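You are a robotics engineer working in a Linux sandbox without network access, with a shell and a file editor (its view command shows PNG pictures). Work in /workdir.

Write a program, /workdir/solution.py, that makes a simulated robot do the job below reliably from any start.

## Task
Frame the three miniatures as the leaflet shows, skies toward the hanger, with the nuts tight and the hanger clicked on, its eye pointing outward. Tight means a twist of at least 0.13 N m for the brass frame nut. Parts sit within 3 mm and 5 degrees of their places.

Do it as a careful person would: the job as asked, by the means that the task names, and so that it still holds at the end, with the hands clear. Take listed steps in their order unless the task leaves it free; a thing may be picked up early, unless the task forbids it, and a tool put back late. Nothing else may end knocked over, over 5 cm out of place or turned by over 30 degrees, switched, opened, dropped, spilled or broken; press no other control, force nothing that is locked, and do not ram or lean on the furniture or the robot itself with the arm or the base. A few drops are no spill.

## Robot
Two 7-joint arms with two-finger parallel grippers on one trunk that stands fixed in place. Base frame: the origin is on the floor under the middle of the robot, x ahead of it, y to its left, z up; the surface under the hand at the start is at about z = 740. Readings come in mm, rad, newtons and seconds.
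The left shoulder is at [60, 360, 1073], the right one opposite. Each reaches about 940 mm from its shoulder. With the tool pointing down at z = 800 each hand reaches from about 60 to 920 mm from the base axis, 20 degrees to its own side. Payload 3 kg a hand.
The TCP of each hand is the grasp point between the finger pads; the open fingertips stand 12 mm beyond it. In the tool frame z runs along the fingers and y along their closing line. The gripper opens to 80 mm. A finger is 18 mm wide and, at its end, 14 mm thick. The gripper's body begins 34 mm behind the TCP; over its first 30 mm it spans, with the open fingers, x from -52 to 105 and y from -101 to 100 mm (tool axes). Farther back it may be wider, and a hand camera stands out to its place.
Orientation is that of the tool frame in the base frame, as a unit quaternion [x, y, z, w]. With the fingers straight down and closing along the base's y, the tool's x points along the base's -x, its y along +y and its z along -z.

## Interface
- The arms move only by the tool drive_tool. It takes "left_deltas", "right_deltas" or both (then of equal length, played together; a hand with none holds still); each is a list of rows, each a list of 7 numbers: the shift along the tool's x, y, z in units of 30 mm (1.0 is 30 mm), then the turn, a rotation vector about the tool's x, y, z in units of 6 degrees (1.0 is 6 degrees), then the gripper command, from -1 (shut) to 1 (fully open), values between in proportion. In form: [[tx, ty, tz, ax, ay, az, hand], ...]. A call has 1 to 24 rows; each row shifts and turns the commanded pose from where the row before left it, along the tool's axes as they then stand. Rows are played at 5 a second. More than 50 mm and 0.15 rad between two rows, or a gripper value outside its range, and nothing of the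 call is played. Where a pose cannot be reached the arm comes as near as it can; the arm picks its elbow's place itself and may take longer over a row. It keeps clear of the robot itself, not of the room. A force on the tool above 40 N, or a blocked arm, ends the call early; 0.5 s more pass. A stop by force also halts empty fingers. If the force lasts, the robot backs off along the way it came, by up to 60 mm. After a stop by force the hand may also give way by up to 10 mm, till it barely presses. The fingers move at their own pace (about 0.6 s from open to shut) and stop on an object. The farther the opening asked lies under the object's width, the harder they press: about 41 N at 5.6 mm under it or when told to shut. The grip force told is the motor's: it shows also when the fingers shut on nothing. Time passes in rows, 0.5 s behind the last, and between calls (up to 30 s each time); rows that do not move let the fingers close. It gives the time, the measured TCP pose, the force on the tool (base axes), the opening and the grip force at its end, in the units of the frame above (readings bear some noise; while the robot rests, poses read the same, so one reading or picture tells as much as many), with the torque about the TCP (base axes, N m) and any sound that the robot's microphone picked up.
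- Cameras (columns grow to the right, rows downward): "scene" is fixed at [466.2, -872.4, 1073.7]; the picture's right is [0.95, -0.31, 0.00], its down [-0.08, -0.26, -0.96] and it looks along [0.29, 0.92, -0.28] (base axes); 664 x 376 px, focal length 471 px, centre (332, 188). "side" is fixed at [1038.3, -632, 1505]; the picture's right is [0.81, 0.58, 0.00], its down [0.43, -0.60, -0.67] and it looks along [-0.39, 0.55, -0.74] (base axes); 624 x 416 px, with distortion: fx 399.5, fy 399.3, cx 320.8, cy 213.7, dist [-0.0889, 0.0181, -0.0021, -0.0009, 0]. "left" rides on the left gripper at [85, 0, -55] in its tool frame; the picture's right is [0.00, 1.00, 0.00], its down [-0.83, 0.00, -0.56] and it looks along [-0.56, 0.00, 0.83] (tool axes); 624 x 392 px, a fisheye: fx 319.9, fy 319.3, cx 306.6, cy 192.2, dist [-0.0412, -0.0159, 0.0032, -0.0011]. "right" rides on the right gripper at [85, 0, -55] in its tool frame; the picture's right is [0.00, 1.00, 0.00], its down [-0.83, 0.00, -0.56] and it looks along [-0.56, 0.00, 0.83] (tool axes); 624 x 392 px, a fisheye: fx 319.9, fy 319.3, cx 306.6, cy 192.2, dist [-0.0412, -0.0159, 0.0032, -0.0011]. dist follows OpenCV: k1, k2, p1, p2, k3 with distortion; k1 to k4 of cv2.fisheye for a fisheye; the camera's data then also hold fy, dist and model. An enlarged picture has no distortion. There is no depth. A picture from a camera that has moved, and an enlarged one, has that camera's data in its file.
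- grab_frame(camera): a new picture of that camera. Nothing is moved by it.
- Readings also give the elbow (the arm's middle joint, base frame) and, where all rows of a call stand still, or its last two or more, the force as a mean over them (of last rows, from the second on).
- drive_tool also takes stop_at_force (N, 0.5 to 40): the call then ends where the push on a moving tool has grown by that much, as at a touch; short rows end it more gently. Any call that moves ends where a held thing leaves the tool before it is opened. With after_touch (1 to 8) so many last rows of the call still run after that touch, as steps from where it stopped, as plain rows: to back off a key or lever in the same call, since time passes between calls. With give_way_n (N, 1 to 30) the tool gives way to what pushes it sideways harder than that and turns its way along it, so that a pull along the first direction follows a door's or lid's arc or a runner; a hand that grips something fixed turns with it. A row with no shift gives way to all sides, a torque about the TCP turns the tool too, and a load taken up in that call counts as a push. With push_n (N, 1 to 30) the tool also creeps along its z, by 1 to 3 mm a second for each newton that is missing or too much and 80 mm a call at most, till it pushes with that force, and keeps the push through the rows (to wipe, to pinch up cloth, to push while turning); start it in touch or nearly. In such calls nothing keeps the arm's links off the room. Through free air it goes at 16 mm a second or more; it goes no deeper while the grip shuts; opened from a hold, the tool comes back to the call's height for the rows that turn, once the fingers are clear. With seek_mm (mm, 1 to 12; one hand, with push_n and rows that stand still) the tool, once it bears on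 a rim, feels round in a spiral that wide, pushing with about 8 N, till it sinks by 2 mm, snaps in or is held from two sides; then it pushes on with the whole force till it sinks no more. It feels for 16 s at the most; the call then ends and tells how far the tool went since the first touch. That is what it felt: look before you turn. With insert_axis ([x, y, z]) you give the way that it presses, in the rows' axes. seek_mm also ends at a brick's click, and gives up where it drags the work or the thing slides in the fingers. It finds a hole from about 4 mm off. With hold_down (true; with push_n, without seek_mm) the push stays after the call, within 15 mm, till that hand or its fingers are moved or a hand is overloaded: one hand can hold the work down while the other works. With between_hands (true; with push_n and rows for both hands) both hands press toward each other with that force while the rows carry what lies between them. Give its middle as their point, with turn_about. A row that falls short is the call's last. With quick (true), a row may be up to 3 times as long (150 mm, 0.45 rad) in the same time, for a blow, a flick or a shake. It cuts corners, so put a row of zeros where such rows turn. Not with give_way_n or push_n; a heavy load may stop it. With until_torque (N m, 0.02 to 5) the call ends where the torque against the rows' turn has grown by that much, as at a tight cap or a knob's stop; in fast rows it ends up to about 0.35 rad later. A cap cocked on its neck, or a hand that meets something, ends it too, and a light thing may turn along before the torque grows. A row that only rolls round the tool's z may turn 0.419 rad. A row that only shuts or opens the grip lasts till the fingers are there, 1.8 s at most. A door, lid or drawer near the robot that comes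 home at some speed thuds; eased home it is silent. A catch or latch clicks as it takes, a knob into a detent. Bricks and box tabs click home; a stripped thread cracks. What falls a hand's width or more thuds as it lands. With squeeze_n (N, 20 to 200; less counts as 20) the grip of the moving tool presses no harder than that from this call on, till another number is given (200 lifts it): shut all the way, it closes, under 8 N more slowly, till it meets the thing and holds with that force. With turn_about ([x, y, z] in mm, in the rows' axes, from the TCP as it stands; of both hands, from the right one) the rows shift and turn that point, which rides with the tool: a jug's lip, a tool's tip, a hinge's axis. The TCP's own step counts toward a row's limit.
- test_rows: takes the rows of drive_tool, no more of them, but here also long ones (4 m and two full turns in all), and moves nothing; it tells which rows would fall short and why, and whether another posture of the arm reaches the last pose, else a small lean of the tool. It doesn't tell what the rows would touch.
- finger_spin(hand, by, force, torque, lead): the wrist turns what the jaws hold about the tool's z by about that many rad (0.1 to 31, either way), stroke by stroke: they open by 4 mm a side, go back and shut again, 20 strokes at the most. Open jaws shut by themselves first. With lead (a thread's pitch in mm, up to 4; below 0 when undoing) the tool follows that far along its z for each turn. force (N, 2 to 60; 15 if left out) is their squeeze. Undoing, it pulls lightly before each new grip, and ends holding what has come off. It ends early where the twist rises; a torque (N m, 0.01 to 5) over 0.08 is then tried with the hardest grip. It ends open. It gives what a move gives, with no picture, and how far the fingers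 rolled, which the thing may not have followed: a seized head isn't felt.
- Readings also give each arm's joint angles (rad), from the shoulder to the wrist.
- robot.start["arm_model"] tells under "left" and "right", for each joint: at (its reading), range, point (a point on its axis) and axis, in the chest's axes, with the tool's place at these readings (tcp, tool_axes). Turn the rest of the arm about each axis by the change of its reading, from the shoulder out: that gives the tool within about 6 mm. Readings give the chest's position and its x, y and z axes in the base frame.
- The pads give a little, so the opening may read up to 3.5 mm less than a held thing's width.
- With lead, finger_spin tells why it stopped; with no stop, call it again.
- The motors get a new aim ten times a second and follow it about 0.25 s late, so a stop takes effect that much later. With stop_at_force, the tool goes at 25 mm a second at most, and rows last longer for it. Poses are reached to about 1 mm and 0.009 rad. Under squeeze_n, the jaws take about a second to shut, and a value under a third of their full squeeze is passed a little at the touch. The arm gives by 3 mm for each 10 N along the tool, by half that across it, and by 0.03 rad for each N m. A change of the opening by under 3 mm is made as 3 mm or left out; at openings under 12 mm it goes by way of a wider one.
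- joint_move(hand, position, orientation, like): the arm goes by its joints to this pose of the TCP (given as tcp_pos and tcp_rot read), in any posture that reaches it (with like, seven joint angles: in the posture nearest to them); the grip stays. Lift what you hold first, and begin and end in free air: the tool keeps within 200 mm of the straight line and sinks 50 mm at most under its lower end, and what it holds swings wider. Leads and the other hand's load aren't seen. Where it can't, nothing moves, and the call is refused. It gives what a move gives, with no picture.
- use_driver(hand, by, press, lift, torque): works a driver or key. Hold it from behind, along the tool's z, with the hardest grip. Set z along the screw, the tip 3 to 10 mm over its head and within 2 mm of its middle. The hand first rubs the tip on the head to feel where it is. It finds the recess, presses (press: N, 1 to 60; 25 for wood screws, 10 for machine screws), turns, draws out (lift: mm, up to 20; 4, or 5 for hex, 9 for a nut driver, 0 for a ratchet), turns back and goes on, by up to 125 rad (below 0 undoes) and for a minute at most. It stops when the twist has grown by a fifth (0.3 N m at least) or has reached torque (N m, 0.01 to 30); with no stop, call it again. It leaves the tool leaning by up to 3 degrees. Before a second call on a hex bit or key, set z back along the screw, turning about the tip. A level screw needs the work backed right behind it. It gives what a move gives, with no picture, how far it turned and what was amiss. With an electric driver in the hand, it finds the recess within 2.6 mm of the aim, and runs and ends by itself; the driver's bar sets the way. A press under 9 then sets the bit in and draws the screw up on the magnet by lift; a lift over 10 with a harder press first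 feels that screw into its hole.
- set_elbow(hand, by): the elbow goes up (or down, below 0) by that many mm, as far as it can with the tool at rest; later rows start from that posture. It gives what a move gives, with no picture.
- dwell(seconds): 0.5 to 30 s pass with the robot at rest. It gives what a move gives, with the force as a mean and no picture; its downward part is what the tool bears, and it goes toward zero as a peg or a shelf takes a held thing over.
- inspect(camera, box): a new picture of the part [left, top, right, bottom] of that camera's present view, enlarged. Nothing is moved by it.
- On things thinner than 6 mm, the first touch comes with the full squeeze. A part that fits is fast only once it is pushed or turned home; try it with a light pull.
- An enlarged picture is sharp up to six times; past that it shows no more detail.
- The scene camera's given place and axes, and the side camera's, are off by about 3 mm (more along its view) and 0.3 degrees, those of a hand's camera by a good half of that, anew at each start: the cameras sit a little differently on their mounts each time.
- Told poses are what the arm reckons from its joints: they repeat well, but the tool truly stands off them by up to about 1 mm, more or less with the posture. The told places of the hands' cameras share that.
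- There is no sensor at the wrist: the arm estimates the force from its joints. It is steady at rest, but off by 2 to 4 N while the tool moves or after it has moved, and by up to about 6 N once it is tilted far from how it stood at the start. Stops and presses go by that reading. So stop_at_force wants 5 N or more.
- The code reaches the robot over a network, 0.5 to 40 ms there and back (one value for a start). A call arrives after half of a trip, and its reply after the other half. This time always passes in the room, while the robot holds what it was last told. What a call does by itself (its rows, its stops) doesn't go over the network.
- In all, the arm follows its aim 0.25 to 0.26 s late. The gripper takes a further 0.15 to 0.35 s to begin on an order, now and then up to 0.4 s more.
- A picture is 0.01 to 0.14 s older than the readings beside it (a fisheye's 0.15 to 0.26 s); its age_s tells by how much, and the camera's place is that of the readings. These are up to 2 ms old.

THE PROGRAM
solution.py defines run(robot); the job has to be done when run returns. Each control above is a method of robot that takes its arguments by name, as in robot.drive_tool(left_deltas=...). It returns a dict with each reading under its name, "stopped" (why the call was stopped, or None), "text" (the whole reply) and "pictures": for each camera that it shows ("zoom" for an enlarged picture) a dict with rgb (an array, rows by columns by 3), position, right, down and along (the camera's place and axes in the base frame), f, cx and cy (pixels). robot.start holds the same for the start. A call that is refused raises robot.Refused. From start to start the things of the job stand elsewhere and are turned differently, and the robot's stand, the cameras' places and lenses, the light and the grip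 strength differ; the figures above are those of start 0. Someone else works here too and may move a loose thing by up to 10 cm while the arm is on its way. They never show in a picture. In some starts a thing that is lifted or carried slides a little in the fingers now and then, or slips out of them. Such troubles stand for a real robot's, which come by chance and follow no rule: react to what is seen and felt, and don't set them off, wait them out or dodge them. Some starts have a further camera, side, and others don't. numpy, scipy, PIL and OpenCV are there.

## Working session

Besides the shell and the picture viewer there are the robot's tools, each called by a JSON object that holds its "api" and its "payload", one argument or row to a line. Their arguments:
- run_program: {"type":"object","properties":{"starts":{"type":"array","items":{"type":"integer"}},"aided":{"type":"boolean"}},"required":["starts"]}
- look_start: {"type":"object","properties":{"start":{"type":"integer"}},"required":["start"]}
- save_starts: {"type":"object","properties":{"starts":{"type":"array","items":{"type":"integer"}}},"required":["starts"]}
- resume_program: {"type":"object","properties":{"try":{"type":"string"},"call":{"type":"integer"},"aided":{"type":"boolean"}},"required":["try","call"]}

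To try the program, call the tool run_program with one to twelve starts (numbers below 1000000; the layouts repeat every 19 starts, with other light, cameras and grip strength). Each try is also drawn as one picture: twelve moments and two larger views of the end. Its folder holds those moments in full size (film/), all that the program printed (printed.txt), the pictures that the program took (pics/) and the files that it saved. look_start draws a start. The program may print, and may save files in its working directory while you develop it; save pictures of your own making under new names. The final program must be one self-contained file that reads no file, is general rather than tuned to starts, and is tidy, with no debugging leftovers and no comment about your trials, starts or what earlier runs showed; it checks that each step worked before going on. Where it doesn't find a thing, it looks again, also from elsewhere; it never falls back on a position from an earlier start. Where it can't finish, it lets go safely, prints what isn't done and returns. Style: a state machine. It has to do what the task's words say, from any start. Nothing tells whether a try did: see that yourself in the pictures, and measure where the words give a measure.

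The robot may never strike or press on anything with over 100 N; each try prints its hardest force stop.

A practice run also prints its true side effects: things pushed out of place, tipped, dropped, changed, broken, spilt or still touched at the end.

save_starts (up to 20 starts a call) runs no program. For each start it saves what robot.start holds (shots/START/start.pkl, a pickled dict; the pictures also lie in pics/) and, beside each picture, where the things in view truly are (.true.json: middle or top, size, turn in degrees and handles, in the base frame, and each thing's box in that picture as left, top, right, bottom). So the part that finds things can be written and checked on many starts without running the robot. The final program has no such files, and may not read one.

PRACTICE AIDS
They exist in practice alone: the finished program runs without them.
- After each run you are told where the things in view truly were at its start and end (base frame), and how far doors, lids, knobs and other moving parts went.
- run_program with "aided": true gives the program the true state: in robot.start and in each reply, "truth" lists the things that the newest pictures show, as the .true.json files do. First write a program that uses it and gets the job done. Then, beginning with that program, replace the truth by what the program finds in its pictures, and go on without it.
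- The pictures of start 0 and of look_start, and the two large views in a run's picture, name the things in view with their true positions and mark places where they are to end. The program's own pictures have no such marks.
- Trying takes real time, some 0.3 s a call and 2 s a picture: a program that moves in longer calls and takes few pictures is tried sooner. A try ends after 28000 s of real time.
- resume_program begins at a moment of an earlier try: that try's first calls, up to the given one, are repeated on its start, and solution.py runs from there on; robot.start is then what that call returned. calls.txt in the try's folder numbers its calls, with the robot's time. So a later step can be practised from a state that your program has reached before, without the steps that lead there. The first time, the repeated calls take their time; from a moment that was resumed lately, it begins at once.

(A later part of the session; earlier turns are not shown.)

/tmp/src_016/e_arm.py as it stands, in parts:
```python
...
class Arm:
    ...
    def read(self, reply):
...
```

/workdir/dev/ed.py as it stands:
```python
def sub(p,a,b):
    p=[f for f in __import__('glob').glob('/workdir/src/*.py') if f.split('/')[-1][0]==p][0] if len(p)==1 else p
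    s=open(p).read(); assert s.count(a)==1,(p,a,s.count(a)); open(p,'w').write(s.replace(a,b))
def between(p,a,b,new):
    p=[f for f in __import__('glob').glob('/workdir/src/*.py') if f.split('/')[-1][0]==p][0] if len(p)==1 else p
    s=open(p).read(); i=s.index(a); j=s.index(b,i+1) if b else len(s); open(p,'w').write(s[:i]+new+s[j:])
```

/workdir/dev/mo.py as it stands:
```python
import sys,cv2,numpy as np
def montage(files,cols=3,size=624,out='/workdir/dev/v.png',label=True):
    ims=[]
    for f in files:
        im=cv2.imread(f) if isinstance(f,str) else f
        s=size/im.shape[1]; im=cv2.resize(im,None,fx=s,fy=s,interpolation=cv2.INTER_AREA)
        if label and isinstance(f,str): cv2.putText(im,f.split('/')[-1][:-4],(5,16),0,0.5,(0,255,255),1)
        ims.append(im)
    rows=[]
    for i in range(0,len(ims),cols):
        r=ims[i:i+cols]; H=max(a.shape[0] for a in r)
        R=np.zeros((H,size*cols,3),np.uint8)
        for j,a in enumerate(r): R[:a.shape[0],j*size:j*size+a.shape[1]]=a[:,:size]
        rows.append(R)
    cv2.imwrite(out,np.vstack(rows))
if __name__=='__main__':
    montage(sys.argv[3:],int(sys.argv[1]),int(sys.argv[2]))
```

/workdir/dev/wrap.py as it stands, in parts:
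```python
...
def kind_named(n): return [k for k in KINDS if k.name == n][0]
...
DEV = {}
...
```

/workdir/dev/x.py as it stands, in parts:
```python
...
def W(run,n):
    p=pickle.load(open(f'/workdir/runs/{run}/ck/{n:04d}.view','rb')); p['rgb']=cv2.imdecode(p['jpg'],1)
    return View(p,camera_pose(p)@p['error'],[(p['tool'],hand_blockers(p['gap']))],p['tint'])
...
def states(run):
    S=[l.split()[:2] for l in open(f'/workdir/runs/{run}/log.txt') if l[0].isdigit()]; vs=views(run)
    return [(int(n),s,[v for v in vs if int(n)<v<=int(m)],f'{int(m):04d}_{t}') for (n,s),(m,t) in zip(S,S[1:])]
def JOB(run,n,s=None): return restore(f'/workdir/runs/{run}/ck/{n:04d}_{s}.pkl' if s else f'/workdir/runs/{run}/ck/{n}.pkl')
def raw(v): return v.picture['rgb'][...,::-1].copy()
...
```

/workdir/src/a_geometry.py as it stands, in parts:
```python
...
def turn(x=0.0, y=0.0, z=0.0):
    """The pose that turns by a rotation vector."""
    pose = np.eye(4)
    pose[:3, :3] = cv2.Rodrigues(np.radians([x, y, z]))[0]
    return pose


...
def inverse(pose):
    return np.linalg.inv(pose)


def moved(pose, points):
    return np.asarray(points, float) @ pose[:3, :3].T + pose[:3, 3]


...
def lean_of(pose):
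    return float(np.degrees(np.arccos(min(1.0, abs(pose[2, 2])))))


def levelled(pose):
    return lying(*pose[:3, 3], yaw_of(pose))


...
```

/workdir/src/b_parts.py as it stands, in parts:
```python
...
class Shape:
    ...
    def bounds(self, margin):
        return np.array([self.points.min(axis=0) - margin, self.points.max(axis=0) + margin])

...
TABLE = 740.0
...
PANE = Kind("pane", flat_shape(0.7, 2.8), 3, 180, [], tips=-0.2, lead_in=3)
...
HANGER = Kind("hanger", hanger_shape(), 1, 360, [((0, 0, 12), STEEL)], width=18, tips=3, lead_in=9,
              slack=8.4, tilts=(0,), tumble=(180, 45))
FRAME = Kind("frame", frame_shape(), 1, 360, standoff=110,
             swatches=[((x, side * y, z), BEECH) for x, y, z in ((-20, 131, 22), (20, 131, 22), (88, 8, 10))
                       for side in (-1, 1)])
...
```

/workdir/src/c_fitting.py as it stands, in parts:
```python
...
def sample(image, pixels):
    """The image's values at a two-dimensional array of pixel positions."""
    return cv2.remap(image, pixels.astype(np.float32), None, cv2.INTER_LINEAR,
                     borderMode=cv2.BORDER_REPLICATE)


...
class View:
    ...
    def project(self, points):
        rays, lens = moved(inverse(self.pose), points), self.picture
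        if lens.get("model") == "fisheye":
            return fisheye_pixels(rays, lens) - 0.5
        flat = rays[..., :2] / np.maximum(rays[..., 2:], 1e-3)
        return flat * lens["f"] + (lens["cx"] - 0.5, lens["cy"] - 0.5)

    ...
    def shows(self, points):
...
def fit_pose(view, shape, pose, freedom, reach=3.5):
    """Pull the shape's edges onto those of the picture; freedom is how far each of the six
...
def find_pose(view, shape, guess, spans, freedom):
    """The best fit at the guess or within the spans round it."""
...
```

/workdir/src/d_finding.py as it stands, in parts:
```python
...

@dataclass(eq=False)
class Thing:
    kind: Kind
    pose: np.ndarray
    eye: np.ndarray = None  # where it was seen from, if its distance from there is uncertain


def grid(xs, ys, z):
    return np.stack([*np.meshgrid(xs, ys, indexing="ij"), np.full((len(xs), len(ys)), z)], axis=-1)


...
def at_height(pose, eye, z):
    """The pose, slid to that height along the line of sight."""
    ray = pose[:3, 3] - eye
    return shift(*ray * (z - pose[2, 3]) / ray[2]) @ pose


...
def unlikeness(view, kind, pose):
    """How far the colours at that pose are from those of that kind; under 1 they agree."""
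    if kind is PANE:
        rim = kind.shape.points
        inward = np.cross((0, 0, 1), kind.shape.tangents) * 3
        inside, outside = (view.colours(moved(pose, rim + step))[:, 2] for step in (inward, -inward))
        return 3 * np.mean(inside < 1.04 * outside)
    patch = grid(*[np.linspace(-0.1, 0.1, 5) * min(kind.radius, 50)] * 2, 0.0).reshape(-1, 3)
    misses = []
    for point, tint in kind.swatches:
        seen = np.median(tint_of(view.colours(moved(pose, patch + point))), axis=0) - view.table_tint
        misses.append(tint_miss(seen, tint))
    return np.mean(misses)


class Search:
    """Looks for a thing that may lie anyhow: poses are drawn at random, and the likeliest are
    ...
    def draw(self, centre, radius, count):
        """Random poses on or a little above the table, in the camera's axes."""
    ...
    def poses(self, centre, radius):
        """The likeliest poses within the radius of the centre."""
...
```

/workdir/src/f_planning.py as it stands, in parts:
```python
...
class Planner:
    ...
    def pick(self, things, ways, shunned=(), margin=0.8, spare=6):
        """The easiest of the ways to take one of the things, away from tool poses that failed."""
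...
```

```bash
cd /workdir && cat dev/x.py dev/ts2.py dev/ts3.py dev/looks.py dev/wrap.py dev/e10.py dev/build.sh; grep -n "def examine" -A32 /tmp/src_016/d_finding.py
```

```text
import sys,pickle,glob,time,functools,os; sys.path.insert(0,'/workdir/dev')
for f in sorted(glob.glob('/workdir/src/*.py')): exec(compile(open(f).read(),f,'exec'))
from mo import montage
def log(*a): print(*[round(float(x),2) if isinstance(x,float) else x for x in a])
np.set_printoptions(precision=2,suppress=True,linewidth=170)
_w=open('/workdir/dev/w.py').read(); exec(_w[_w.index('def L(f)'):_w.index('def bundle')])
@functools.cache
def corr(run,hand):
    p=L(f'{run}/fin80_{hand}' if run.startswith('006') else f'{run}/fin{hand}')
    v=View(p,p['mount']); sh=finger_shape(p['gap'])
    P=search_pose(v,sh,np.eye(4),[6,6,6,0,0,0]); P=search_pose(v,sh,P,[1,1,1,0,0,0]); f=fit_pose(v,sh,P,[2,2,2,.2,.2,.2],4)
    assert f.support>.7,(run,hand,f.support)
    return inverse(p['mount'])@inverse(f.pose)@p['mount']
def V(n):
    p=L(n); return View(p,camera_pose(p)@corr(n.split('/')[0],p['hand']),[(p['tool'],hand_blockers(p['gap']))])
def bundle(make,par,free,obs,iters=4,prior=1.0,reach=3.0):
    p0=dict(par)
    for it in range(iters):
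        sh=make(par); A=np.eye(len(free))/prior**2; b=-A@np.array([par[k]-p0[k] for k in free]); sup=[]; D=[]
        for k in free:
            d=make({**par,k:par[k]+1e-3}).points
            D.append(d if d.shape==sh.points.shape else 2*sh.points-make({**par,k:par[k]-1e-3}).points)
        for o in obs:
            v,pose,fr=o[:3]; f=fit_pose(v,sh,pose,fr,reach); sup.append(f.support); o[3:]=[f]
            ch=visible_edges(v,sh,f.pose); px,n,m=edge_geometry(v,sh,f.pose,ch); off,s=edge_offsets(v,px,n,reach)
            Jp=np.einsum('pk,pkj->pj',n,m); Jg=np.stack([((v.project(moved(f.pose,d[ch]))-px)*n).sum(1)*1e3 for d in D],1)
            w=s*np.clip(1-(off/(reach*1.2 if it<iters-2 else reach*.7))**2,0,1)**2
            H=Jp.T@(Jp*w[:,None])+np.diag(1/np.maximum(fr,1e-3)**2); C=Jp.T@(Jg*w[:,None])
            A+=Jg.T@(Jg*w[:,None])-C.T@np.linalg.solve(H,C); b+=Jg.T@(w*off)
        for k,x in zip(free,np.linalg.solve(A,b)): par[k]+=float(x)
    print({k:round(par[k],2) for k in free},'support',np.mean(sup).round(2),np.min(sup).round(2))
    return make(par)
def near_truth(v,name):
    c=[t for t in v.picture['truth'] if t['name'].endswith(name)]; tcp=v.picture['tool'][:3,3]
    t=min(c,key=lambda t:np.hypot(*(t['centre']-tcp)[:2]))
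    P=lying(*t['centre'][:2],t['foot_top_z'][0],t['yaw']+90*(name!='rail'))
    return P@shift(-15) if name=='back' else P
R7=[f'007_start{s}' for s in (15,34,53,72)]; R8=[f'008_start{s}' for s in (15,34,53)]; R6=[f'006_start{s}' for s in S10]
def search_pose(v,sh,P,spans): return search_poses(v,sh,P,np.array(spans,float),1)[0]
def survey_views(r):
    out=[]
    for h in ('left','right'):
        vs=[V(f'{r}/sv_{h}{i}') for i in range(4)]; note_table_tints(vs)
        out+=vs
    return out
def true_things(T):
    out=[]
    for t in T:
        k=[k for k in KINDS if k.name.split()[0] in t['name'].split()[0:1] and 'mini' in k.name or t['name'].endswith(k.name) or (t['name']=='frame back' and k is FRAME)][0]
        out.append(Thing(k,lying(*t['centre'][:2],t['foot_top_z'][0],t['yaw']+90*(k is not RAIL))@shift(-15*(k is FRAME)),None))
    return out
def top_image(top,things=()):
    im=np.zeros((*top.source.shape,3),np.uint8)
    for i,v in enumerate(top.views): m=top.source==i; im[m]=sample(v.picture['rgb'],v.project(top.points))[m]
    for t in things:
        q=moved(t.pose,t.kind.shape.points); q=t.eye+(q-t.eye)*((754-t.eye[2])/(q[:,2:]-t.eye[2]))
        for a,b in np.round((q[::3,:2]-top.points[0,0,:2])/1.5).astype(int):
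            if 0<=a<im.shape[0] and 0<=b<im.shape[1]: im[a,b]=(255,0,255)
    return im[::-1,::-1,::-1].copy()
_w=open('/workdir/dev/wrap.py').read(); exec(_w[_w.index('def kind_named'):_w.index('def log(')]+_w[_w.index('def restore'):_w.index('_picture =')])
def W(run,n):
    p=pickle.load(open(f'/workdir/runs/{run}/ck/{n:04d}.view','rb')); p['rgb']=cv2.imdecode(p['jpg'],1)
    return View(p,camera_pose(p)@p['error'],[(p['tool'],hand_blockers(p['gap']))],p['tint'])
def views(run): return sorted(int(f[-9:-5]) for f in glob.glob(f'/workdir/runs/{run}/ck/*.view'))
def states(run):
    S=[l.split()[:2] for l in open(f'/workdir/runs/{run}/log.txt') if l[0].isdigit()]; vs=views(run)
    return [(int(n),s,[v for v in vs if int(n)<v<=int(m)],f'{int(m):04d}_{t}') for (n,s),(m,t) in zip(S,S[1:])]
def JOB(run,n,s=None): return restore(f'/workdir/runs/{run}/ck/{n:04d}_{s}.pkl' if s else f'/workdir/runs/{run}/ck/{n}.pkl')
def raw(v): return v.picture['rgb'][...,::-1].copy()
def drops(runs):
    out=[]
    for r in runs:
        for l in open(f'/workdir/runs/{r}/log.txt'):
            if 'DROP' in l: n,ns,P=eval(l.split('DROP')[1]); out.append((r,kind_named(n),ns,np.array(P)))
    return out
R17=[os.path.basename(d) for d in sorted(glob.glob('/workdir/runs/017_*'))]
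exec(open('/workdir/dev/x.py').read())
D=drops(R17); which=int(sys.argv[1]); out={}
for i,(r,k,ns,P) in enumerate(D):
    if len(sys.argv)>2 and not eval(sys.argv[2]): continue
    v=W(r,ns[which]); S=Search(v,k); c=np.r_[P[:2,3],TABLE+15]
    out[i]=list(S.poses(c,110))
old=pickle.load(open(f'/tmp/cand{which}.pkl','rb')) if os.path.exists(f'/tmp/cand{which}.pkl') else {}
pickle.dump({**old,**out},open(f'/tmp/cand{which}.pkl','wb'))
exec(open('/workdir/dev/x.py').read())
D=drops(R17); C=[pickle.load(open(f'/tmp/cand{w}.pkl','rb')) for w in (0,1)]
def truths(v,k): return [np.array(t['centre']) for t in v.picture['truth'] if k.name.split()[0] in t['name']]
ims=[]
for i in eval(sys.argv[1]):
    r,k,ns,P=D[i]; vs=[W(r,n) for n in ns]; mid=k.shape.bounds(0).mean(0); line=[]
    for w,v in enumerate(vs):
        F=[]
        for p,s in C[w][i]:
            f=fit_pose(v,k.shape,p,(2,2,2,4,4,k.swing)); f.u=unlikeness(v,k,f.pose); f.s=s
            f.m=f.support*np.sqrt(v.shows(moved(f.pose,k.shape.points)).mean())-0.25*max(0,f.u-0.7); F.append(f)
        F.sort(key=lambda f:-f.m-f.s); G=[]
        for f in F:
            if all(np.linalg.norm(v.project(moved(f.pose,mid))-v.project(moved(g.pose,mid)))>16 for g in G): G.append(f)
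        T=truths(v,k); im=raw(v); out=[]
        for j,f in enumerate(G[:3]):
            m=moved(f.pose,mid); e=min([np.linalg.norm(m-t) for t in T]) if T else -1
            out.append(f"{f.m*100:.0f}/{f.s*100:.0f}/"+(('T' if e<6 else f"e{e:.0f}") if T else f"l{np.degrees(np.arccos(f.pose[2,2])):.0f}z{m[2]-TABLE:.0f}"))
            draw(v,k.shape,f.pose,im,None if j==0 else (255,0,255))
        line.append(' '.join(out))
        cv2.putText(im,f'{i}',(10,50),0,1.8,(255,255,0),4)
        if len(sys.argv)>3 and str(w) in sys.argv[3]: ims.append(im)
    print(i,k.name[:4],' | '.join(line),flush=True)
if len(sys.argv)>2: montage(ims,int(sys.argv[2]),1900//int(sys.argv[2]))
exec(open('/workdir/dev/x.py').read())
def good_looks():
    f='/tmp/good_looks.pkl'
    if not os.path.exists(f):
        out=[]
        for r in [f'016_start{s}' for s in (39,41,43,55,91,47,56)]+R17:
            st=states(r)
            for a,b,c in zip(st,st[1:],st[2:]):
                if a[1]=='look' and b[1]=='grasp' and c[1]=='carry' and a[2]:
                    J=JOB(r,a[3]); out.append((r,a[2][-1],J.pick.thing.kind.name,J.pick.thing.pose))
        pickle.dump(out,open(f,'wb'))
    return pickle.load(open(f,'rb'))
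if __name__=='__main__':
    import collections; d=collections.defaultdict(list)
    for r,n,k,P in good_looks():
        k=kind_named(k); v=W(r,n); f=fit_pose(v,k.shape,P,(3,3,2,3,3,k.swing)); d[k.name].append((f.support,unlikeness(v,k,f.pose),r,n,f.pose))
    ims=[]
    for k,L in d.items():
        L.sort(key=lambda a:a[0]); s=np.array([a[0] for a in L]); print(k,len(L),s[:6],np.median(s),'u',np.sort([a[1] for a in L])[-3:])
        if k in('bar','nut','hanger','spacer'):
            for a in (L[0],L[len(L)//3]): ims.append(draw(W(*a[2:4]),kind_named(k).shape,a[4]))
    montage(ims,4,480)


# ---- practice wrapper
import pickle, time, os, lzma, traceback
np.set_printoptions(precision=2, suppress=True, linewidth=200)
def kind_named(n): return [k for k in KINDS if k.name == n][0]
class _P(pickle.Pickler):
    def persistent_id(s, o):
        if isinstance(o, Kind): return ('kind', o.name)
        if isinstance(o, Proxy): return ('robot', 0)
        if isinstance(o, type) and globals().get(o.__name__) is o and o.__name__ in ('Job','Arm','Scene','Planner','Thing','Load','Pick','Grip','Step','Fit'): return ('cls', o.__name__)
class _U(pickle.Unpickler):
    def persistent_load(s, p): return kind_named(p[1]) if p[0] == 'kind' else globals()[p[1]] if p[0] == 'cls' else DEV.get('robot')
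DEV = {}
class Proxy:
    def __init__(s, r): s.r = r; s.start = s.last = r.start; s.Refused = r.Refused; s.n = 0
    def __getattr__(s, name):
        def call(**kw):
            s.n += 1; rep = getattr(s.r, name)(**kw)
            if rep.get('truth'): DEV['truth'] = rep['truth']
            if 'left_tcp_pos' not in rep: return rep
            s.last = rep
            ex = ' | '.join(l for l in s.last['text'].split('\n') if not l.startswith(('left_', 'right_', 'chest', 'time:', 'left joints', 'right joints')))
            h = kw.get('hand') or kw.get('camera') or ('left' if 'left_deltas' in kw else 'right')
            if h in ('left', 'right'): print(s.n, name, h, s.last[h + '_tcp_pos'], s.last[h + '_ft_force'], s.last[h + '_torque'], s.last[h + '_finger_gap'], ex[:300], file=DEV['calls'], flush=True)
            return s.last
        return call
def log(*a):
    print('  ', *[round(float(x), 2) if isinstance(x, (float, np.floating)) else x for x in a], file=DEV.get('log'), flush=True)
def checkpoint(job, state):
    n = DEV['robot'].n
    print(f'{n} {state.__name__} [{20 - len(job.steps)}] t={DEV["robot"].last["time"]:.0f} real={time.time() - DEV["t0"]:.0f}', file=DEV['log'], flush=True)
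    room = job.scene.room; lens = [a.lens for a in job.arms]
    for a in job.arms: a.lens = {**a.lens, 'rgb': np.zeros((*a.lens['rgb'].shape[:2], 0))}
    if room is not None: job.scene.room = cv2.imencode('.png', np.minimum(room, 40).astype(np.uint8))[1]
    with open(f'ck/{n:04d}_{state.__name__}.pkl', 'wb') as f: _P(f).dump(job)
    job.scene.room = room
    if 'hook' in globals(): hook(job, state)
def restore(path):
    job = _U(open(path, 'rb')).load()
    if job.scene.room is not None: job.scene.room = cv2.imdecode(job.scene.room, 0).astype(np.float32)
    return job
_picture = Arm.picture
def _pic(s, points=None):
    p = _picture(s, points)
    pickle.dump(dict({k: v for k, v in p.items() if k != 'rgb'}, tool=s.pose, gap=s.gap, hand=s.name, mount=s.mount, error=s.mount_error, tint=s.table_tint, truth=DEV.get('truth'),
                     jpg=cv2.imencode('.webp', p['rgb'], [cv2.IMWRITE_WEBP_QUALITY, 101])[1]), open(f'ck/{DEV["robot"].n:04d}.view', 'wb'))
    return p
Arm.picture = _pic
def run(robot):
    os.makedirs('ck', exist_ok=True)
    DEV.update(robot=Proxy(robot), log=open('log.txt', 'w'), calls=open('log_calls.txt', 'w'), t0=time.time())
    if globals().get('RESUME'):
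        job = restore(RESUME); fresh = Job.__new__(Job)
        job.prepare = None; del job.prepare
        Job.prepare = getattr(Job, RESUME.split('/')[-1][5:-4])
        if 'patch' in globals(): patch(job)
    else: job = Job(DEV['robot'])
    try:
        job.run()
        if 'after' in globals(): after(job)
    except Exception as e:
        traceback.print_exc(file=DEV['log']); print('CRASH', repr(e)[:200])
_plan = Job.plan
def plan(self):
    if 'rng' not in DEV:
        seed = int(abs(self.robot.start['left_tcp_pos'][0] * 10 + self.robot.start['right_tcp_pos'][1] * 1000))
        DEV['rng'] = np.random.default_rng(seed); DEV['k'] = int(DEV['rng'].choice([0, 1, 4, 6, 7, 7, 10]))
        log('k', DEV['k'])
    return self.drops if len(self.scene.seated) >= DEV['k'] else _plan(self)
def tr(kind): return [(t['centre'], t['yaw'], t['foot_top_z']) for t in DEV['truth'] if kind.name.split()[0] in t['name']]
def drops(self):
    rng = DEV['rng']; steps = self.steps
    order = [0, 1] + list(rng.permutation(np.arange(2, len(steps)))[:7])
    if len(steps) - 1 not in order: order[-1] = len(steps) - 1
    # press-drag test
    try:
        t = min((t for t in self.scene.loose if t.kind is (RAIL if DEV['k'] else ORANGE)), key=lambda t: t.pose[0, 3])
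        self.pick = self.planner.pick([t], self.planner.ways_with(grips_on(t.kind, (0,)))); self.look(); arm = self.arm; b = tr(t.kind)
        arm.grip(max(0, t.kind.width - 29)); arm.move(shift(z=18) @ self.pick.tool); arm.lower(self.pick.tool[2, 3], step=1.2); f = arm.force
        arm.play(arm.path(arm.aim, shift(y=-15) @ arm.aim, 2)); g = arm.force; arm.lift(); arm.move(shift(z=80) @ self.pick.tool); arm.look(); log('pressdrag', t.kind.name, f, g, b, tr(t.kind))
        self.scene.loose.remove(t)
    except Exception as e: log('pd failed', repr(e))
    for i in order:
        kind, seat = steps[i]
        try:
            things = [t for t in self.scene.loose if t.kind is kind]
            self.pick = self.planner.pick(things, self.planner.ways_with(grips_on(kind, kind.tilts)))
            if not self.pick or self.look() != self.grasp: continue
            self.grasp(); arm = self.arm; load = arm.load
            goals = [self.scene.frame.pose @ shift(-seat[0, 3] * (kind is RAIL), 0, 45) @ seat @ turn(z=y) @ inverse(load.pose) for y in range(0, 360, kind.period or 30)]
            goal = arm.within_reach(min(goals, key=arm.effort))
            if abs(wrapped(yaw_of(goal) - arm.easy_yaw(goal))) > 145 or goal[1, 3] * arm.side < -250: goal = shift(*(goal - arm.aim)[:3, 3] * .8) @ arm.aim
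            up = arm.within_reach(shift(z=max(0, 815 - arm.aim[2, 3])) @ arm.aim)
            poses = arm.path(arm.aim, up, 28) + arm.path(up, goal, 28); poses += poses[-1:] * 2
            while len(poses) > 20: arm.play(poses[:8]); poses = poses[8:]
            j = len(poses) - 1 - int(rng.integers(0, min(len(poses), 11)))
            rows = []; poses = (poses + poses[-1:] * 3)[:j + 4]
            for n, pose in enumerate(poses):
                step, arm.aim = inverse(arm.aim) @ pose, pose
                rows.append(np.r_[step[:3, 3] / 30, rotation_vector(step) / 6, -1 if n < j else 2 * (load.gap + 5) / OPEN - 1].tolist())
            arm.load = None; arm.opening = load.gap + 5
            arm.read(self.robot.drive_tool(**{f'{arm.name}_deltas': rows})); arm.aim = arm.pose
            place = arm.pose @ load.pose; arm.lift(); arm.opening = OPEN; ns = []
            for yaw in (45, -15):
                P = shift(*place[:2, 3], TABLE + 190)
                self.travel(tool_pose(*P[:3, 3], arm.easy_yaw(P) + yaw * arm.side) @ shift(30))
                arm.look(moved(shift(*place[:2, 3], TABLE + 15), [a for a, _ in circle(0, 0, 0, 260)])); ns.append(self.robot.n)
            log('DROP', repr((kind.name, ns, place.round(3).tolist())))
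        except (Setback, self.robot.Refused) as e:
            log('failed', kind.name, e); self.let_go()
    checkpoint(self, self.finish)
    return None
Job.plan, Job.drops = plan, drops
#!/bin/bash
# build.sh [extra files]: practice build; build.sh final: clean build
cd /workdir
if [ "$1" = final ]; then cat src/*.py | grep -v '# DEV$' > solution.py; else cat src/*.py dev/wrap.py "$@" > solution.py; fi
python3 -c "import ast;ast.parse(open('/workdir/solution.py').read())"; wc -l solution.py
152:def examine(view, thing):
153-    """The thing's pose in a close view, or None. It may lie on something else, or lean on it."""
154-    kind, eye = thing.kind, view.eye if thing.eye is None else thing.eye
155-    places = [at_height(levelled(thing.pose), eye, TABLE + z) for z in (2, 12, 22, 32)]
156-    leans = [turn(z=way) @ turn(x=lean) @ turn(z=-way) for lean in (9, 18) for way in range(0, 360, 45)]
157-    turns = [thing.pose @ turn(z=yaw) for yaw in range(0, 360, 45 if kind is HANGER else 360)]
158-    best = Fit(thing.pose, 0.0, None)
159-    for guess in [*turns, *places, *(place @ lean for lean in leans for place in places[1:3])]:
160-        fit = find_pose(view, kind.shape, guess, (7, 7, 5, 0, 0, 1.2 * kind.swing), (3, 3, 2, 3, 3, kind.swing))
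161-        best = max(best, fit, key=lambda fit: fit.support)
162-        if best.support > 0.78:
163-            break
164-    log("examine", kind.name, best.support, (inverse(thing.pose) @ best.pose)[:3, 3], best.pose[:3, 3], lean_of(best.pose))  # DEV
165-    if best.support < 0.62:
166-        return None
167-    if kind.radius * np.radians(lean_of(best.pose)) < 1.2:
168-        return fit_pose(view, kind.shape, levelled(best.pose), (1, 1, 1, 0, 0, kind.swing)).pose
169-    return best.pose
```

```bash
cd /workdir && for s in 38 45 51 54; do echo == $s; grep -n "SETBACK\|examine" runs/016_start$s/log.txt | grep -A12 -m1 SETBACK | cut -c1-130; done; ls runs/016_start45 runs/016_start45/film
```

```text
== 38
219:   SETBACK the bar is not where it was seen
226:   examine bar 0.63 [ 2.2  -1.34 10.55] [570.34 246.21 752.25] 19.84
230:   examine bar 0.64 [  4.87  -1.11 -18.55] [566.69 247.42 733.43] 1.36
234:   examine bar 0.68 [-19.46   2.3   20.08] [569.43 266.83 753.5 ] 8.4
238:   SETBACK the fingers did not close on the bar
245:   examine bar 0.61 [ 6.35 -2.98  1.55] [568.96 237.93 745.67] 20.11
246:   SETBACK the bar is not where it was seen
253:   examine bar 0.95 [ 0.09 -0.6   0.03] [ 725.97 -317.59  740.54] 0.57
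272:   examine bar 0.85 [-0.33  0.67  1.58] [ 591.31 -353.04  740.78] 0.34
291:   examine bar 0.76 [ 2.16  1.26 -3.42] [620.87  38.21 747.43] 5.52
295:   SETBACK the fingers landed on something beside the bar
302:   examine bar 0.66 [ 4.48  0.59 11.62] [621.63 -57.2  748.61] 6.84
306:   SETBACK the fingers landed on something beside the bar
== 45
34:   SETBACK the blue miniature slipped out of the fingers
41:   examine blue miniature 0.68 [-0.41  7.38 14.82] [751.13 195.01 764.64] 12.38
45:   examine blue miniature 0.74 [ 12.69  -2.54 -24.03] [763.87 187.4  741.73] 2.19
49:   examine blue miniature 0.66 [-8.54  7.93 20.36] [755.36 194.52 762.39] 10.84
53:   examine blue miniature 0.74 [  9.97  -4.27 -15.81] [765.37 187.37 747.69] 3.86
57:   examine blue miniature 0.59 [-1.41  6.75  5.04] [763.91 193.76 753.17] 18.67
58:   SETBACK the blue miniature is not where it was seen
63:   SETBACK no blue miniature is to be seen
68:   SETBACK the work makes no headway
75:   examine blue miniature 0.74 [-11.75   8.17  10.98] [738.55 195.63 760.34] 0.33
79:   SETBACK the fingers landed on something beside the blue miniature
86:   examine blue miniature 0.72 [ 2.8  -1.72 16.04] [753.2  196.81 766.64] 18.17
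90:   examine blue miniature 0.73 [ 29.31  -2.77 -21.2 ] [782.52 187.63 747.35] 1.41
== 51
15:   SETBACK the pink miniature slipped out of the fingers
20:   SETBACK no hand can get at the pink miniature
27:   examine pink miniature 0.73 [ 3.87 -8.09 -0.26] [673.35 582.18 747.33] 0.29
31:   SETBACK the fingers landed on something beside the pink miniature
36:   SETBACK no hand can get at the pink miniature
41:   SETBACK no hand can get at the pink miniature
46:   SETBACK no hand can get at the pink miniature
51:   SETBACK no hand can get at the pink miniature
56:   SETBACK the work makes no headway
61:   SETBACK no hand can get at the pink miniature
66:   SETBACK no hand can get at the pink miniature
== 54
91:   SETBACK the spacer slipped out of the fingers
98:   examine spacer 0.57 [-2.    6.84 -0.97] [567.12 316.5  748.67] 0.24
99:   SETBACK the spacer is not where it was seen
106:   examine spacer 0.55 [ 4.45 -4.32 18.56] [626.46 500.91 765.64] 12.06
107:   SETBACK the spacer is not where it was seen
114:   examine spacer 0.52 [-0.39 -0.44 -1.6 ] [518.4  316.94 748.83] 0.51
115:   SETBACK the spacer is not where it was seen
122:   examine spacer 0.62 [ 0.98 -1.62  4.43] [407.14 443.06 750.76] 9.25
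126:   examine spacer 0.63 [2.01 1.86 5.72] [406.22 444.99 756.72] 10.7
130:   SETBACK the fingers did not close on the spacer
137:   examine spacer 0.59 [ 4.89 -1.69  3.89] [574.81 502.7  749.35] 0.99
138:   SETBACK the spacer is not where it was seen
143:   SETBACK the work makes no headway
runs/016_start45:
calls.txt
ck
film
film.png
log.txt
log_calls.txt
pics
printed.txt
solution.py

runs/016_start45/film:
00_0s.png
01_24s.png
02_67s.png
03_92s.png
04_118s.png
05_181s.png
06_253s.png
07_323s.png
08_430s.png
09_560s.png
10_714s.png
11_884s.png
```

```bash
cd /workdir && export OMP_NUM_THREADS=1 && cat > /tmp/a.py <<'E'
exec(open('/workdir/dev/x.py').read())
ims=[]
for r in ('016_start45','016_start51','016_start54'):
    st=states(r); i=[k for k,s in enumerate(st) if s[1]=='recover'][0]
    print(r,[(s[0],s[1],s[2]) for s in st[i-1:i+6]])
    sv=st[i+1][2]
    ims+= [cv2.resize(raw(W(r,n)),(624,392)) for n in (sv[1],sv[2])]
    lk=[s for s in st[i:] if s[1]=='look'][0]
    ims.append(cv2.copyMakeBorder(cv2.resize(raw(W(r,lk[2][0])),(392,392)),0,0,116,116,0))
montage(ims,3,624)
E
python3 /tmp/a.py
```

```text
016_start45 [(47, 'align', []), (48, 'recover', []), (50, 'survey', [52, 54, 56, 58, 62, 64, 66, 68]), (69, 'plan', []), (69, 'look', [71]), (71, 'plan', []), (71, 'look', [73])]
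016_start51 [(30, 'align', []), (31, 'recover', []), (33, 'survey', [35, 37, 39, 41, 44, 46, 48, 50]), (51, 'plan', []), (51, 'recover', []), (52, 'survey', [54, 56, 58, 60, 63, 65, 67, 69]), (70, 'plan', [])]
016_start54 [(114, 'align', []), (115, 'recover', []), (117, 'survey', [119, 121, 123, 125, 128, 130, 132, 134]), (135, 'plan', []), (135, 'look', [137]), (137, 'recover', []), (138, 'survey', [140, 142, 144, 146, 149, 151, 153, 155])]
```

View /workdir/dev/v.png

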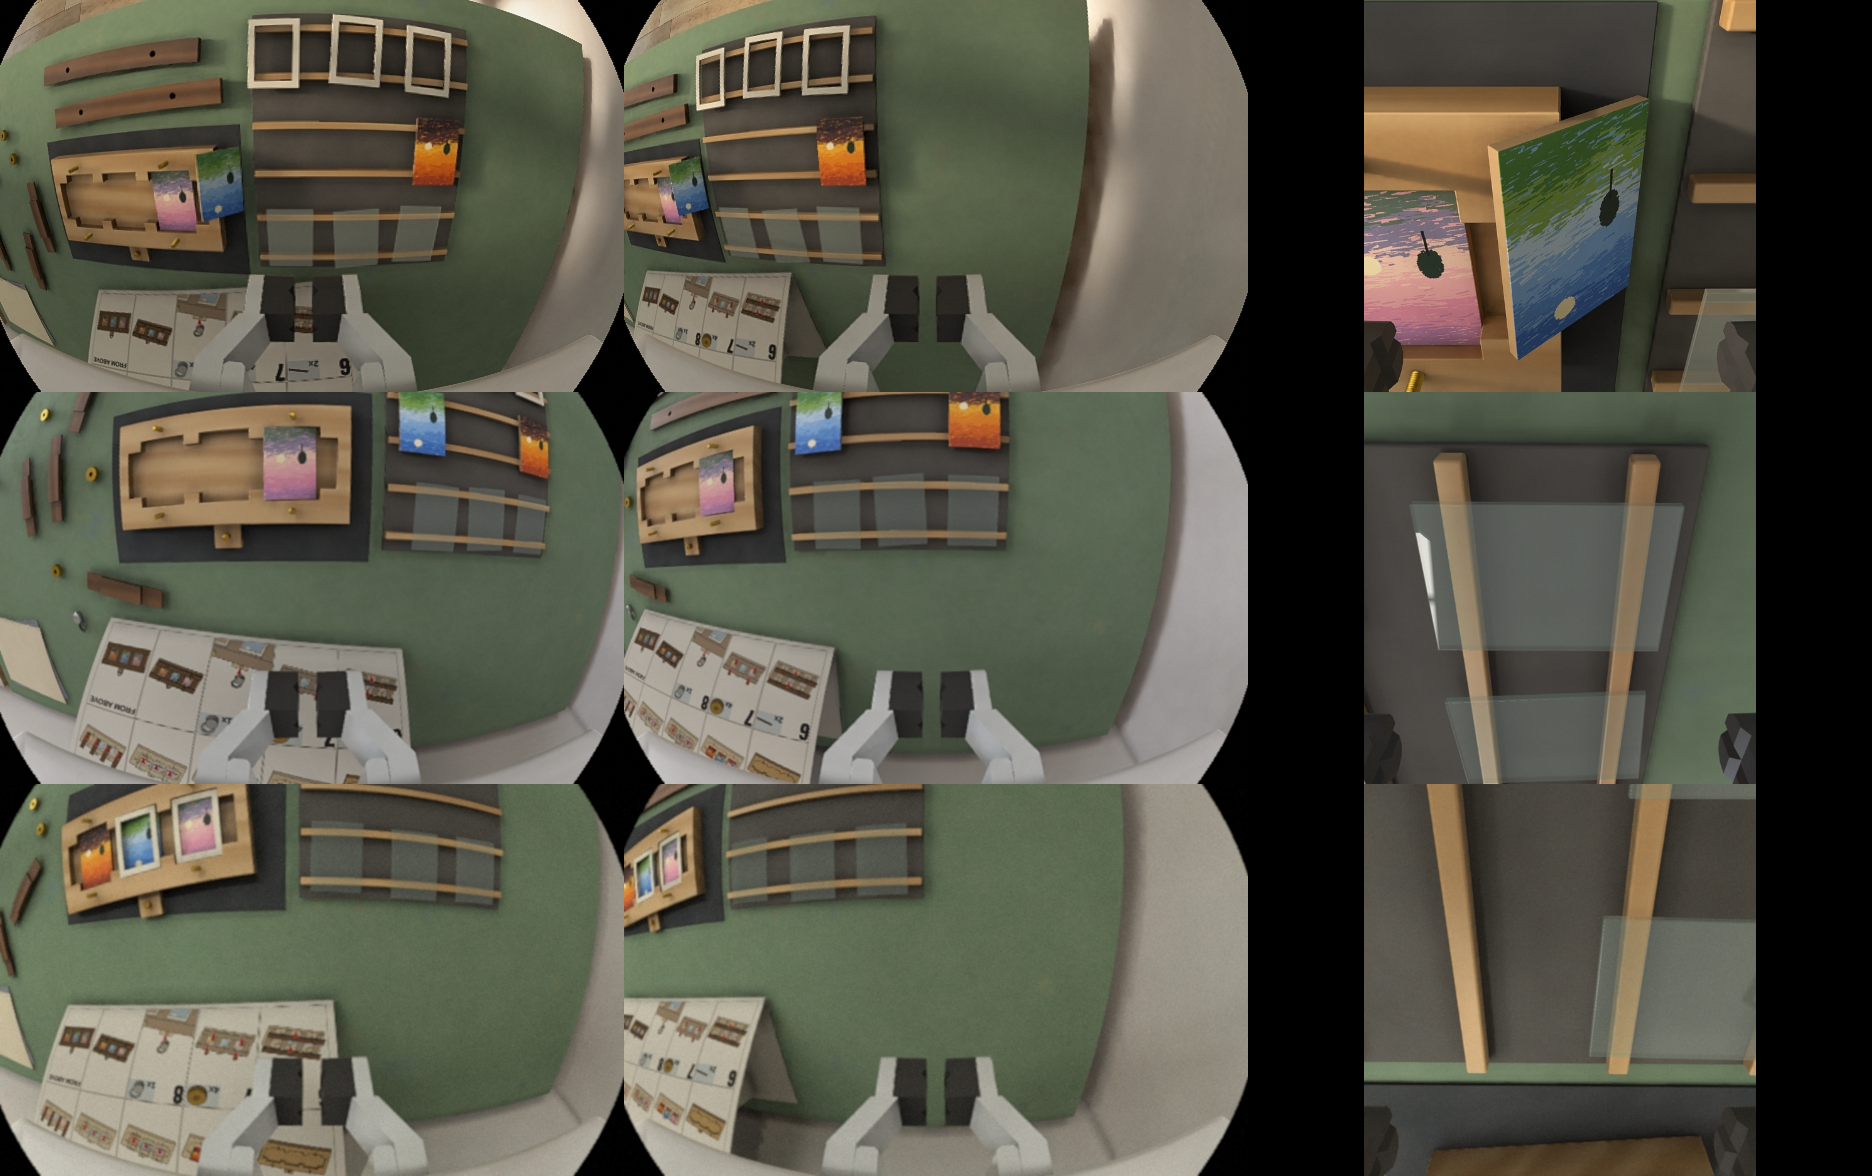

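```bash
cd /workdir && export OMP_NUM_THREADS=1 && cat > /tmp/e.py <<'E'
exec(open('dev/ed.py').read())
sub('d','''        return 3 * np.mean(inside < 1.04 * outside)
''','''        face = grid(np.arange(-36, 36, 0.7), np.arange(-24, 24, 0.7), 3.0)
        rgb, near = sample(view.image, view.project(moved(pose, face))) + 5, np.ones((7, 7))
        haze = np.percentile(cv2.erode(rgb.min(axis=2), near) / cv2.dilate(rgb.max(axis=2), near), 1.5)
        return min(3 * np.mean(inside < 1.04 * outside), 1.1) + 2 * (haze < 0.32)
''')
sub('d','''    if kind is PANE:
        rim =''','''    if kind is PANE:  # glass brightens blue, and lets no stark contrast through
        rim =''')
open('src/d_finding.py','a').write('''

def merit_of(view, kind, fit):
    """How well edges and colours bear out a fit; 1 at the most."""
    shown = view.shows(moved(fit.pose, kind.shape.points)).mean()
    return fit.support * min(1, 0.35 + shown) - 0.25 * max(0, unlikeness(view, kind, fit.pose) - 0.7)


def sightings(view, kind, centre, radius):
    """Fits of things that lie anyhow within the radius of the centre, the likeliest first."""
    fits = [(fit_pose(view, kind.shape, pose, (2, 2, 2, 4, 4, kind.swing)), score)
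            for pose, score in Search(view, kind).poses(centre, radius)]
    return [fit for fit, score in sorted(fits, key=lambda fit: -merit_of(view, kind, fit[0]) - fit[1])]


def examine(view, thing):
    """The merit and the pose of a thing in a close view. It may lie on something, or lean on it."""
    kind, eye = thing.kind, view.eye if thing.eye is None else thing.eye
    guesses = [thing.pose @ turn(z=yaw) for yaw in range(0, 360, 45 if kind is HANGER else 360)]
    merit, pose = 0, thing.pose
    for guess in guesses + [at_height(thing.pose, eye, TABLE + z) for z in (2, 12)]:
        fit = find_pose(view, kind.shape, guess, (7, 7, 5, 0, 0, 1.2 * kind.swing), (3, 3, 2, 3, 3, kind.swing))
        if merit_of(view, kind, fit) > merit:
            merit, pose = merit_of(view, kind, fit), fit.pose
        if merit > SURE:
            break
    else:
        for fit in sightings(view, kind, thing.middle, 20)[:1]:
            if merit_of(view, kind, fit) > merit + 0.04:
                merit, pose = merit_of(view, kind, fit), fit.pose
    log("examine", kind.name, merit, (inverse(thing.pose) @ pose)[:3, 3], pose[:3, 3], tip_of(pose))  # DEV
    if kind.radius * np.radians(tip_of(pose)) < 1.2:
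        pose = fit_pose(view, kind.shape, levelled(pose), (1, 1, 1, 0, 0, kind.swing)).pose
    return merit, pose
''')
sub('d','''    eye: np.ndarray = None  # where it was seen from, if its distance from there is uncertain
''','''    eye: np.ndarray = None  # where it was seen from, if its distance from there is uncertain

    @property
    def middle(self):
        return moved(self.pose, self.kind.shape.bounds(0).mean(axis=0))
''')
sub('d','''@dataclass(eq=False)
class Thing:''','''SURE, LIKELY = 0.84, 0.66  # merits of a fit in a close view


@dataclass(eq=False)
class Thing:''')
sub('a','''def levelled(pose):''','''def tip_of(pose):
    """How far a thing is from upright."""
    return lean_of(pose) if pose[2, 2] > 0 else 180 - lean_of(pose)


def roll_of(pose):
    """How far the y axis, along which the fingers close, is from level."""
    return float(np.degrees(np.arcsin(min(1.0, abs(pose[2, 1])))))


def levelled(pose):''')
E
python3 /tmp/e.py; cat > dev/tex.py <<'E'
exec(open('/workdir/dev/x.py').read())
log=lambda *a:0
import collections; d=collections.defaultdict(list); out=[]
for r in eval(sys.argv[1]):
    st=states(r); seen=set()
    for k,(a,b,c) in enumerate(zip(st,st[1:],st[2:])):
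        if a[1]=='look' and a[2]:
            J=JOB(r,a[0],'look'); t=J.pick.thing
            if t.kind is FRAME: continue
            good=b[1]=='grasp' and c[1]=='carry'
            key=(t.kind.name,*np.round(t.pose[:2,3]/30))
            if not good and key in seen: continue
            seen.add(key)
            v=W(r,a[2][-1]); t0=time.time()
            m,P=examine(v,t); d[t.kind.name[-6:],good].append(round(float(m),2))
            if not good or m<0.72: out.append((r,a[2][-1],t.kind.name,m,P,good))
for k in sorted(d): print(k,len(d[k]),sorted(d[k])[:7] if k[1] else sorted(d[k]))
pickle.dump(out,open(f'/tmp/tex{sys.argv[2]}.pkl','wb'))
E
(timeout 560 python3 dev/tex.py "[f'016_start{s}' for s in (38,45,51,39,41)]" 0 > /tmp/o0 2>&1 &  timeout 560 python3 dev/tex.py "[f'016_start{s}' for s in (54,43,55,91)]+['017_start11','017_start13']" 1 > /tmp/o1 2>&1; wait); cat /tmp/o0 /tmp/o1
```

```text
('bar', False) 12 [0.33, 0.41, 0.42, 0.44, 0.48, 0.51, 0.52, 0.78, 0.81, 0.85, 0.86, 0.87]
('bar', True) 15 [0.8, 0.81, 0.82, 0.83, 0.84, 0.84, 0.85]
('hanger', True) 2 [0.9, 0.9]
('iature', False) 4 [0.46, 0.65, 0.69, 0.93]
('iature', True) 12 [0.93, 0.95, 0.97, 0.97, 0.97, 0.98, 0.99]
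('nut', True) 9 [0.78, 0.86, 0.87, 0.88, 0.92, 0.95, 0.95]
('pane', True) 9 [0.93, 0.93, 0.94, 0.95, 0.95, 0.95, 0.96]
('rail', True) 9 [0.75, 0.9, 0.9, 0.92, 0.92, 0.92, 0.93]
('spacer', True) 9 [0.86, 0.86, 0.91, 0.93, 0.93, 0.94, 0.99]
('bar', True) 13 [0.86, 0.9, 0.91, 0.91, 0.91, 0.92, 0.92]
('hanger', False) 3 [0.6, 0.89, 0.94]
('hanger', True) 5 [0.83, 0.87, 0.9, 0.92, 0.94]
('iature', False) 3 [0.61, 0.76, 0.9]
('iature', True) 15 [0.94, 0.95, 0.95, 0.96, 0.98, 0.98, 0.99]
('nut', True) 12 [0.78, 0.84, 0.85, 0.85, 0.86, 0.87, 0.87]
('pane', True) 9 [0.94, 0.94, 0.94, 0.94, 0.94, 0.95, 0.95]
('rail', True) 6 [0.9, 0.92, 0.94, 0.94, 0.94, 0.95]
('spacer', False) 6 [0.71, 0.76, 0.76, 0.8, 0.85, 0.86]
('spacer', True) 11 [0.86, 0.87, 0.87, 0.88, 0.89, 0.91, 0.92]
```

```bash
cd /workdir && export OMP_NUM_THREADS=1 && cat > dev/tex2.py <<'E'
exec(open('/workdir/dev/x.py').read())
ims=[]
for w in (0,1):
    for r,n,k,m,P,good in pickle.load(open(f'/tmp/tex{w}.pkl','rb')):
        if m<0.55 or k=='bar': continue
        v=W(r,n); K=kind_named(k); im=draw(v,K.shape,P); cv2.putText(im,f'{r[-2:]} {k[:5]} {m:.2f} u{unlikeness(v,K,P):.1f} t{tip_of(P):.0f} z{P[2,3]:.0f}',(10,40),0,1.1,(255,255,0),3); ims.append(im)
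montage(ims,5,380)
E
python3 dev/tex2.py
```

```text
(no output)
```

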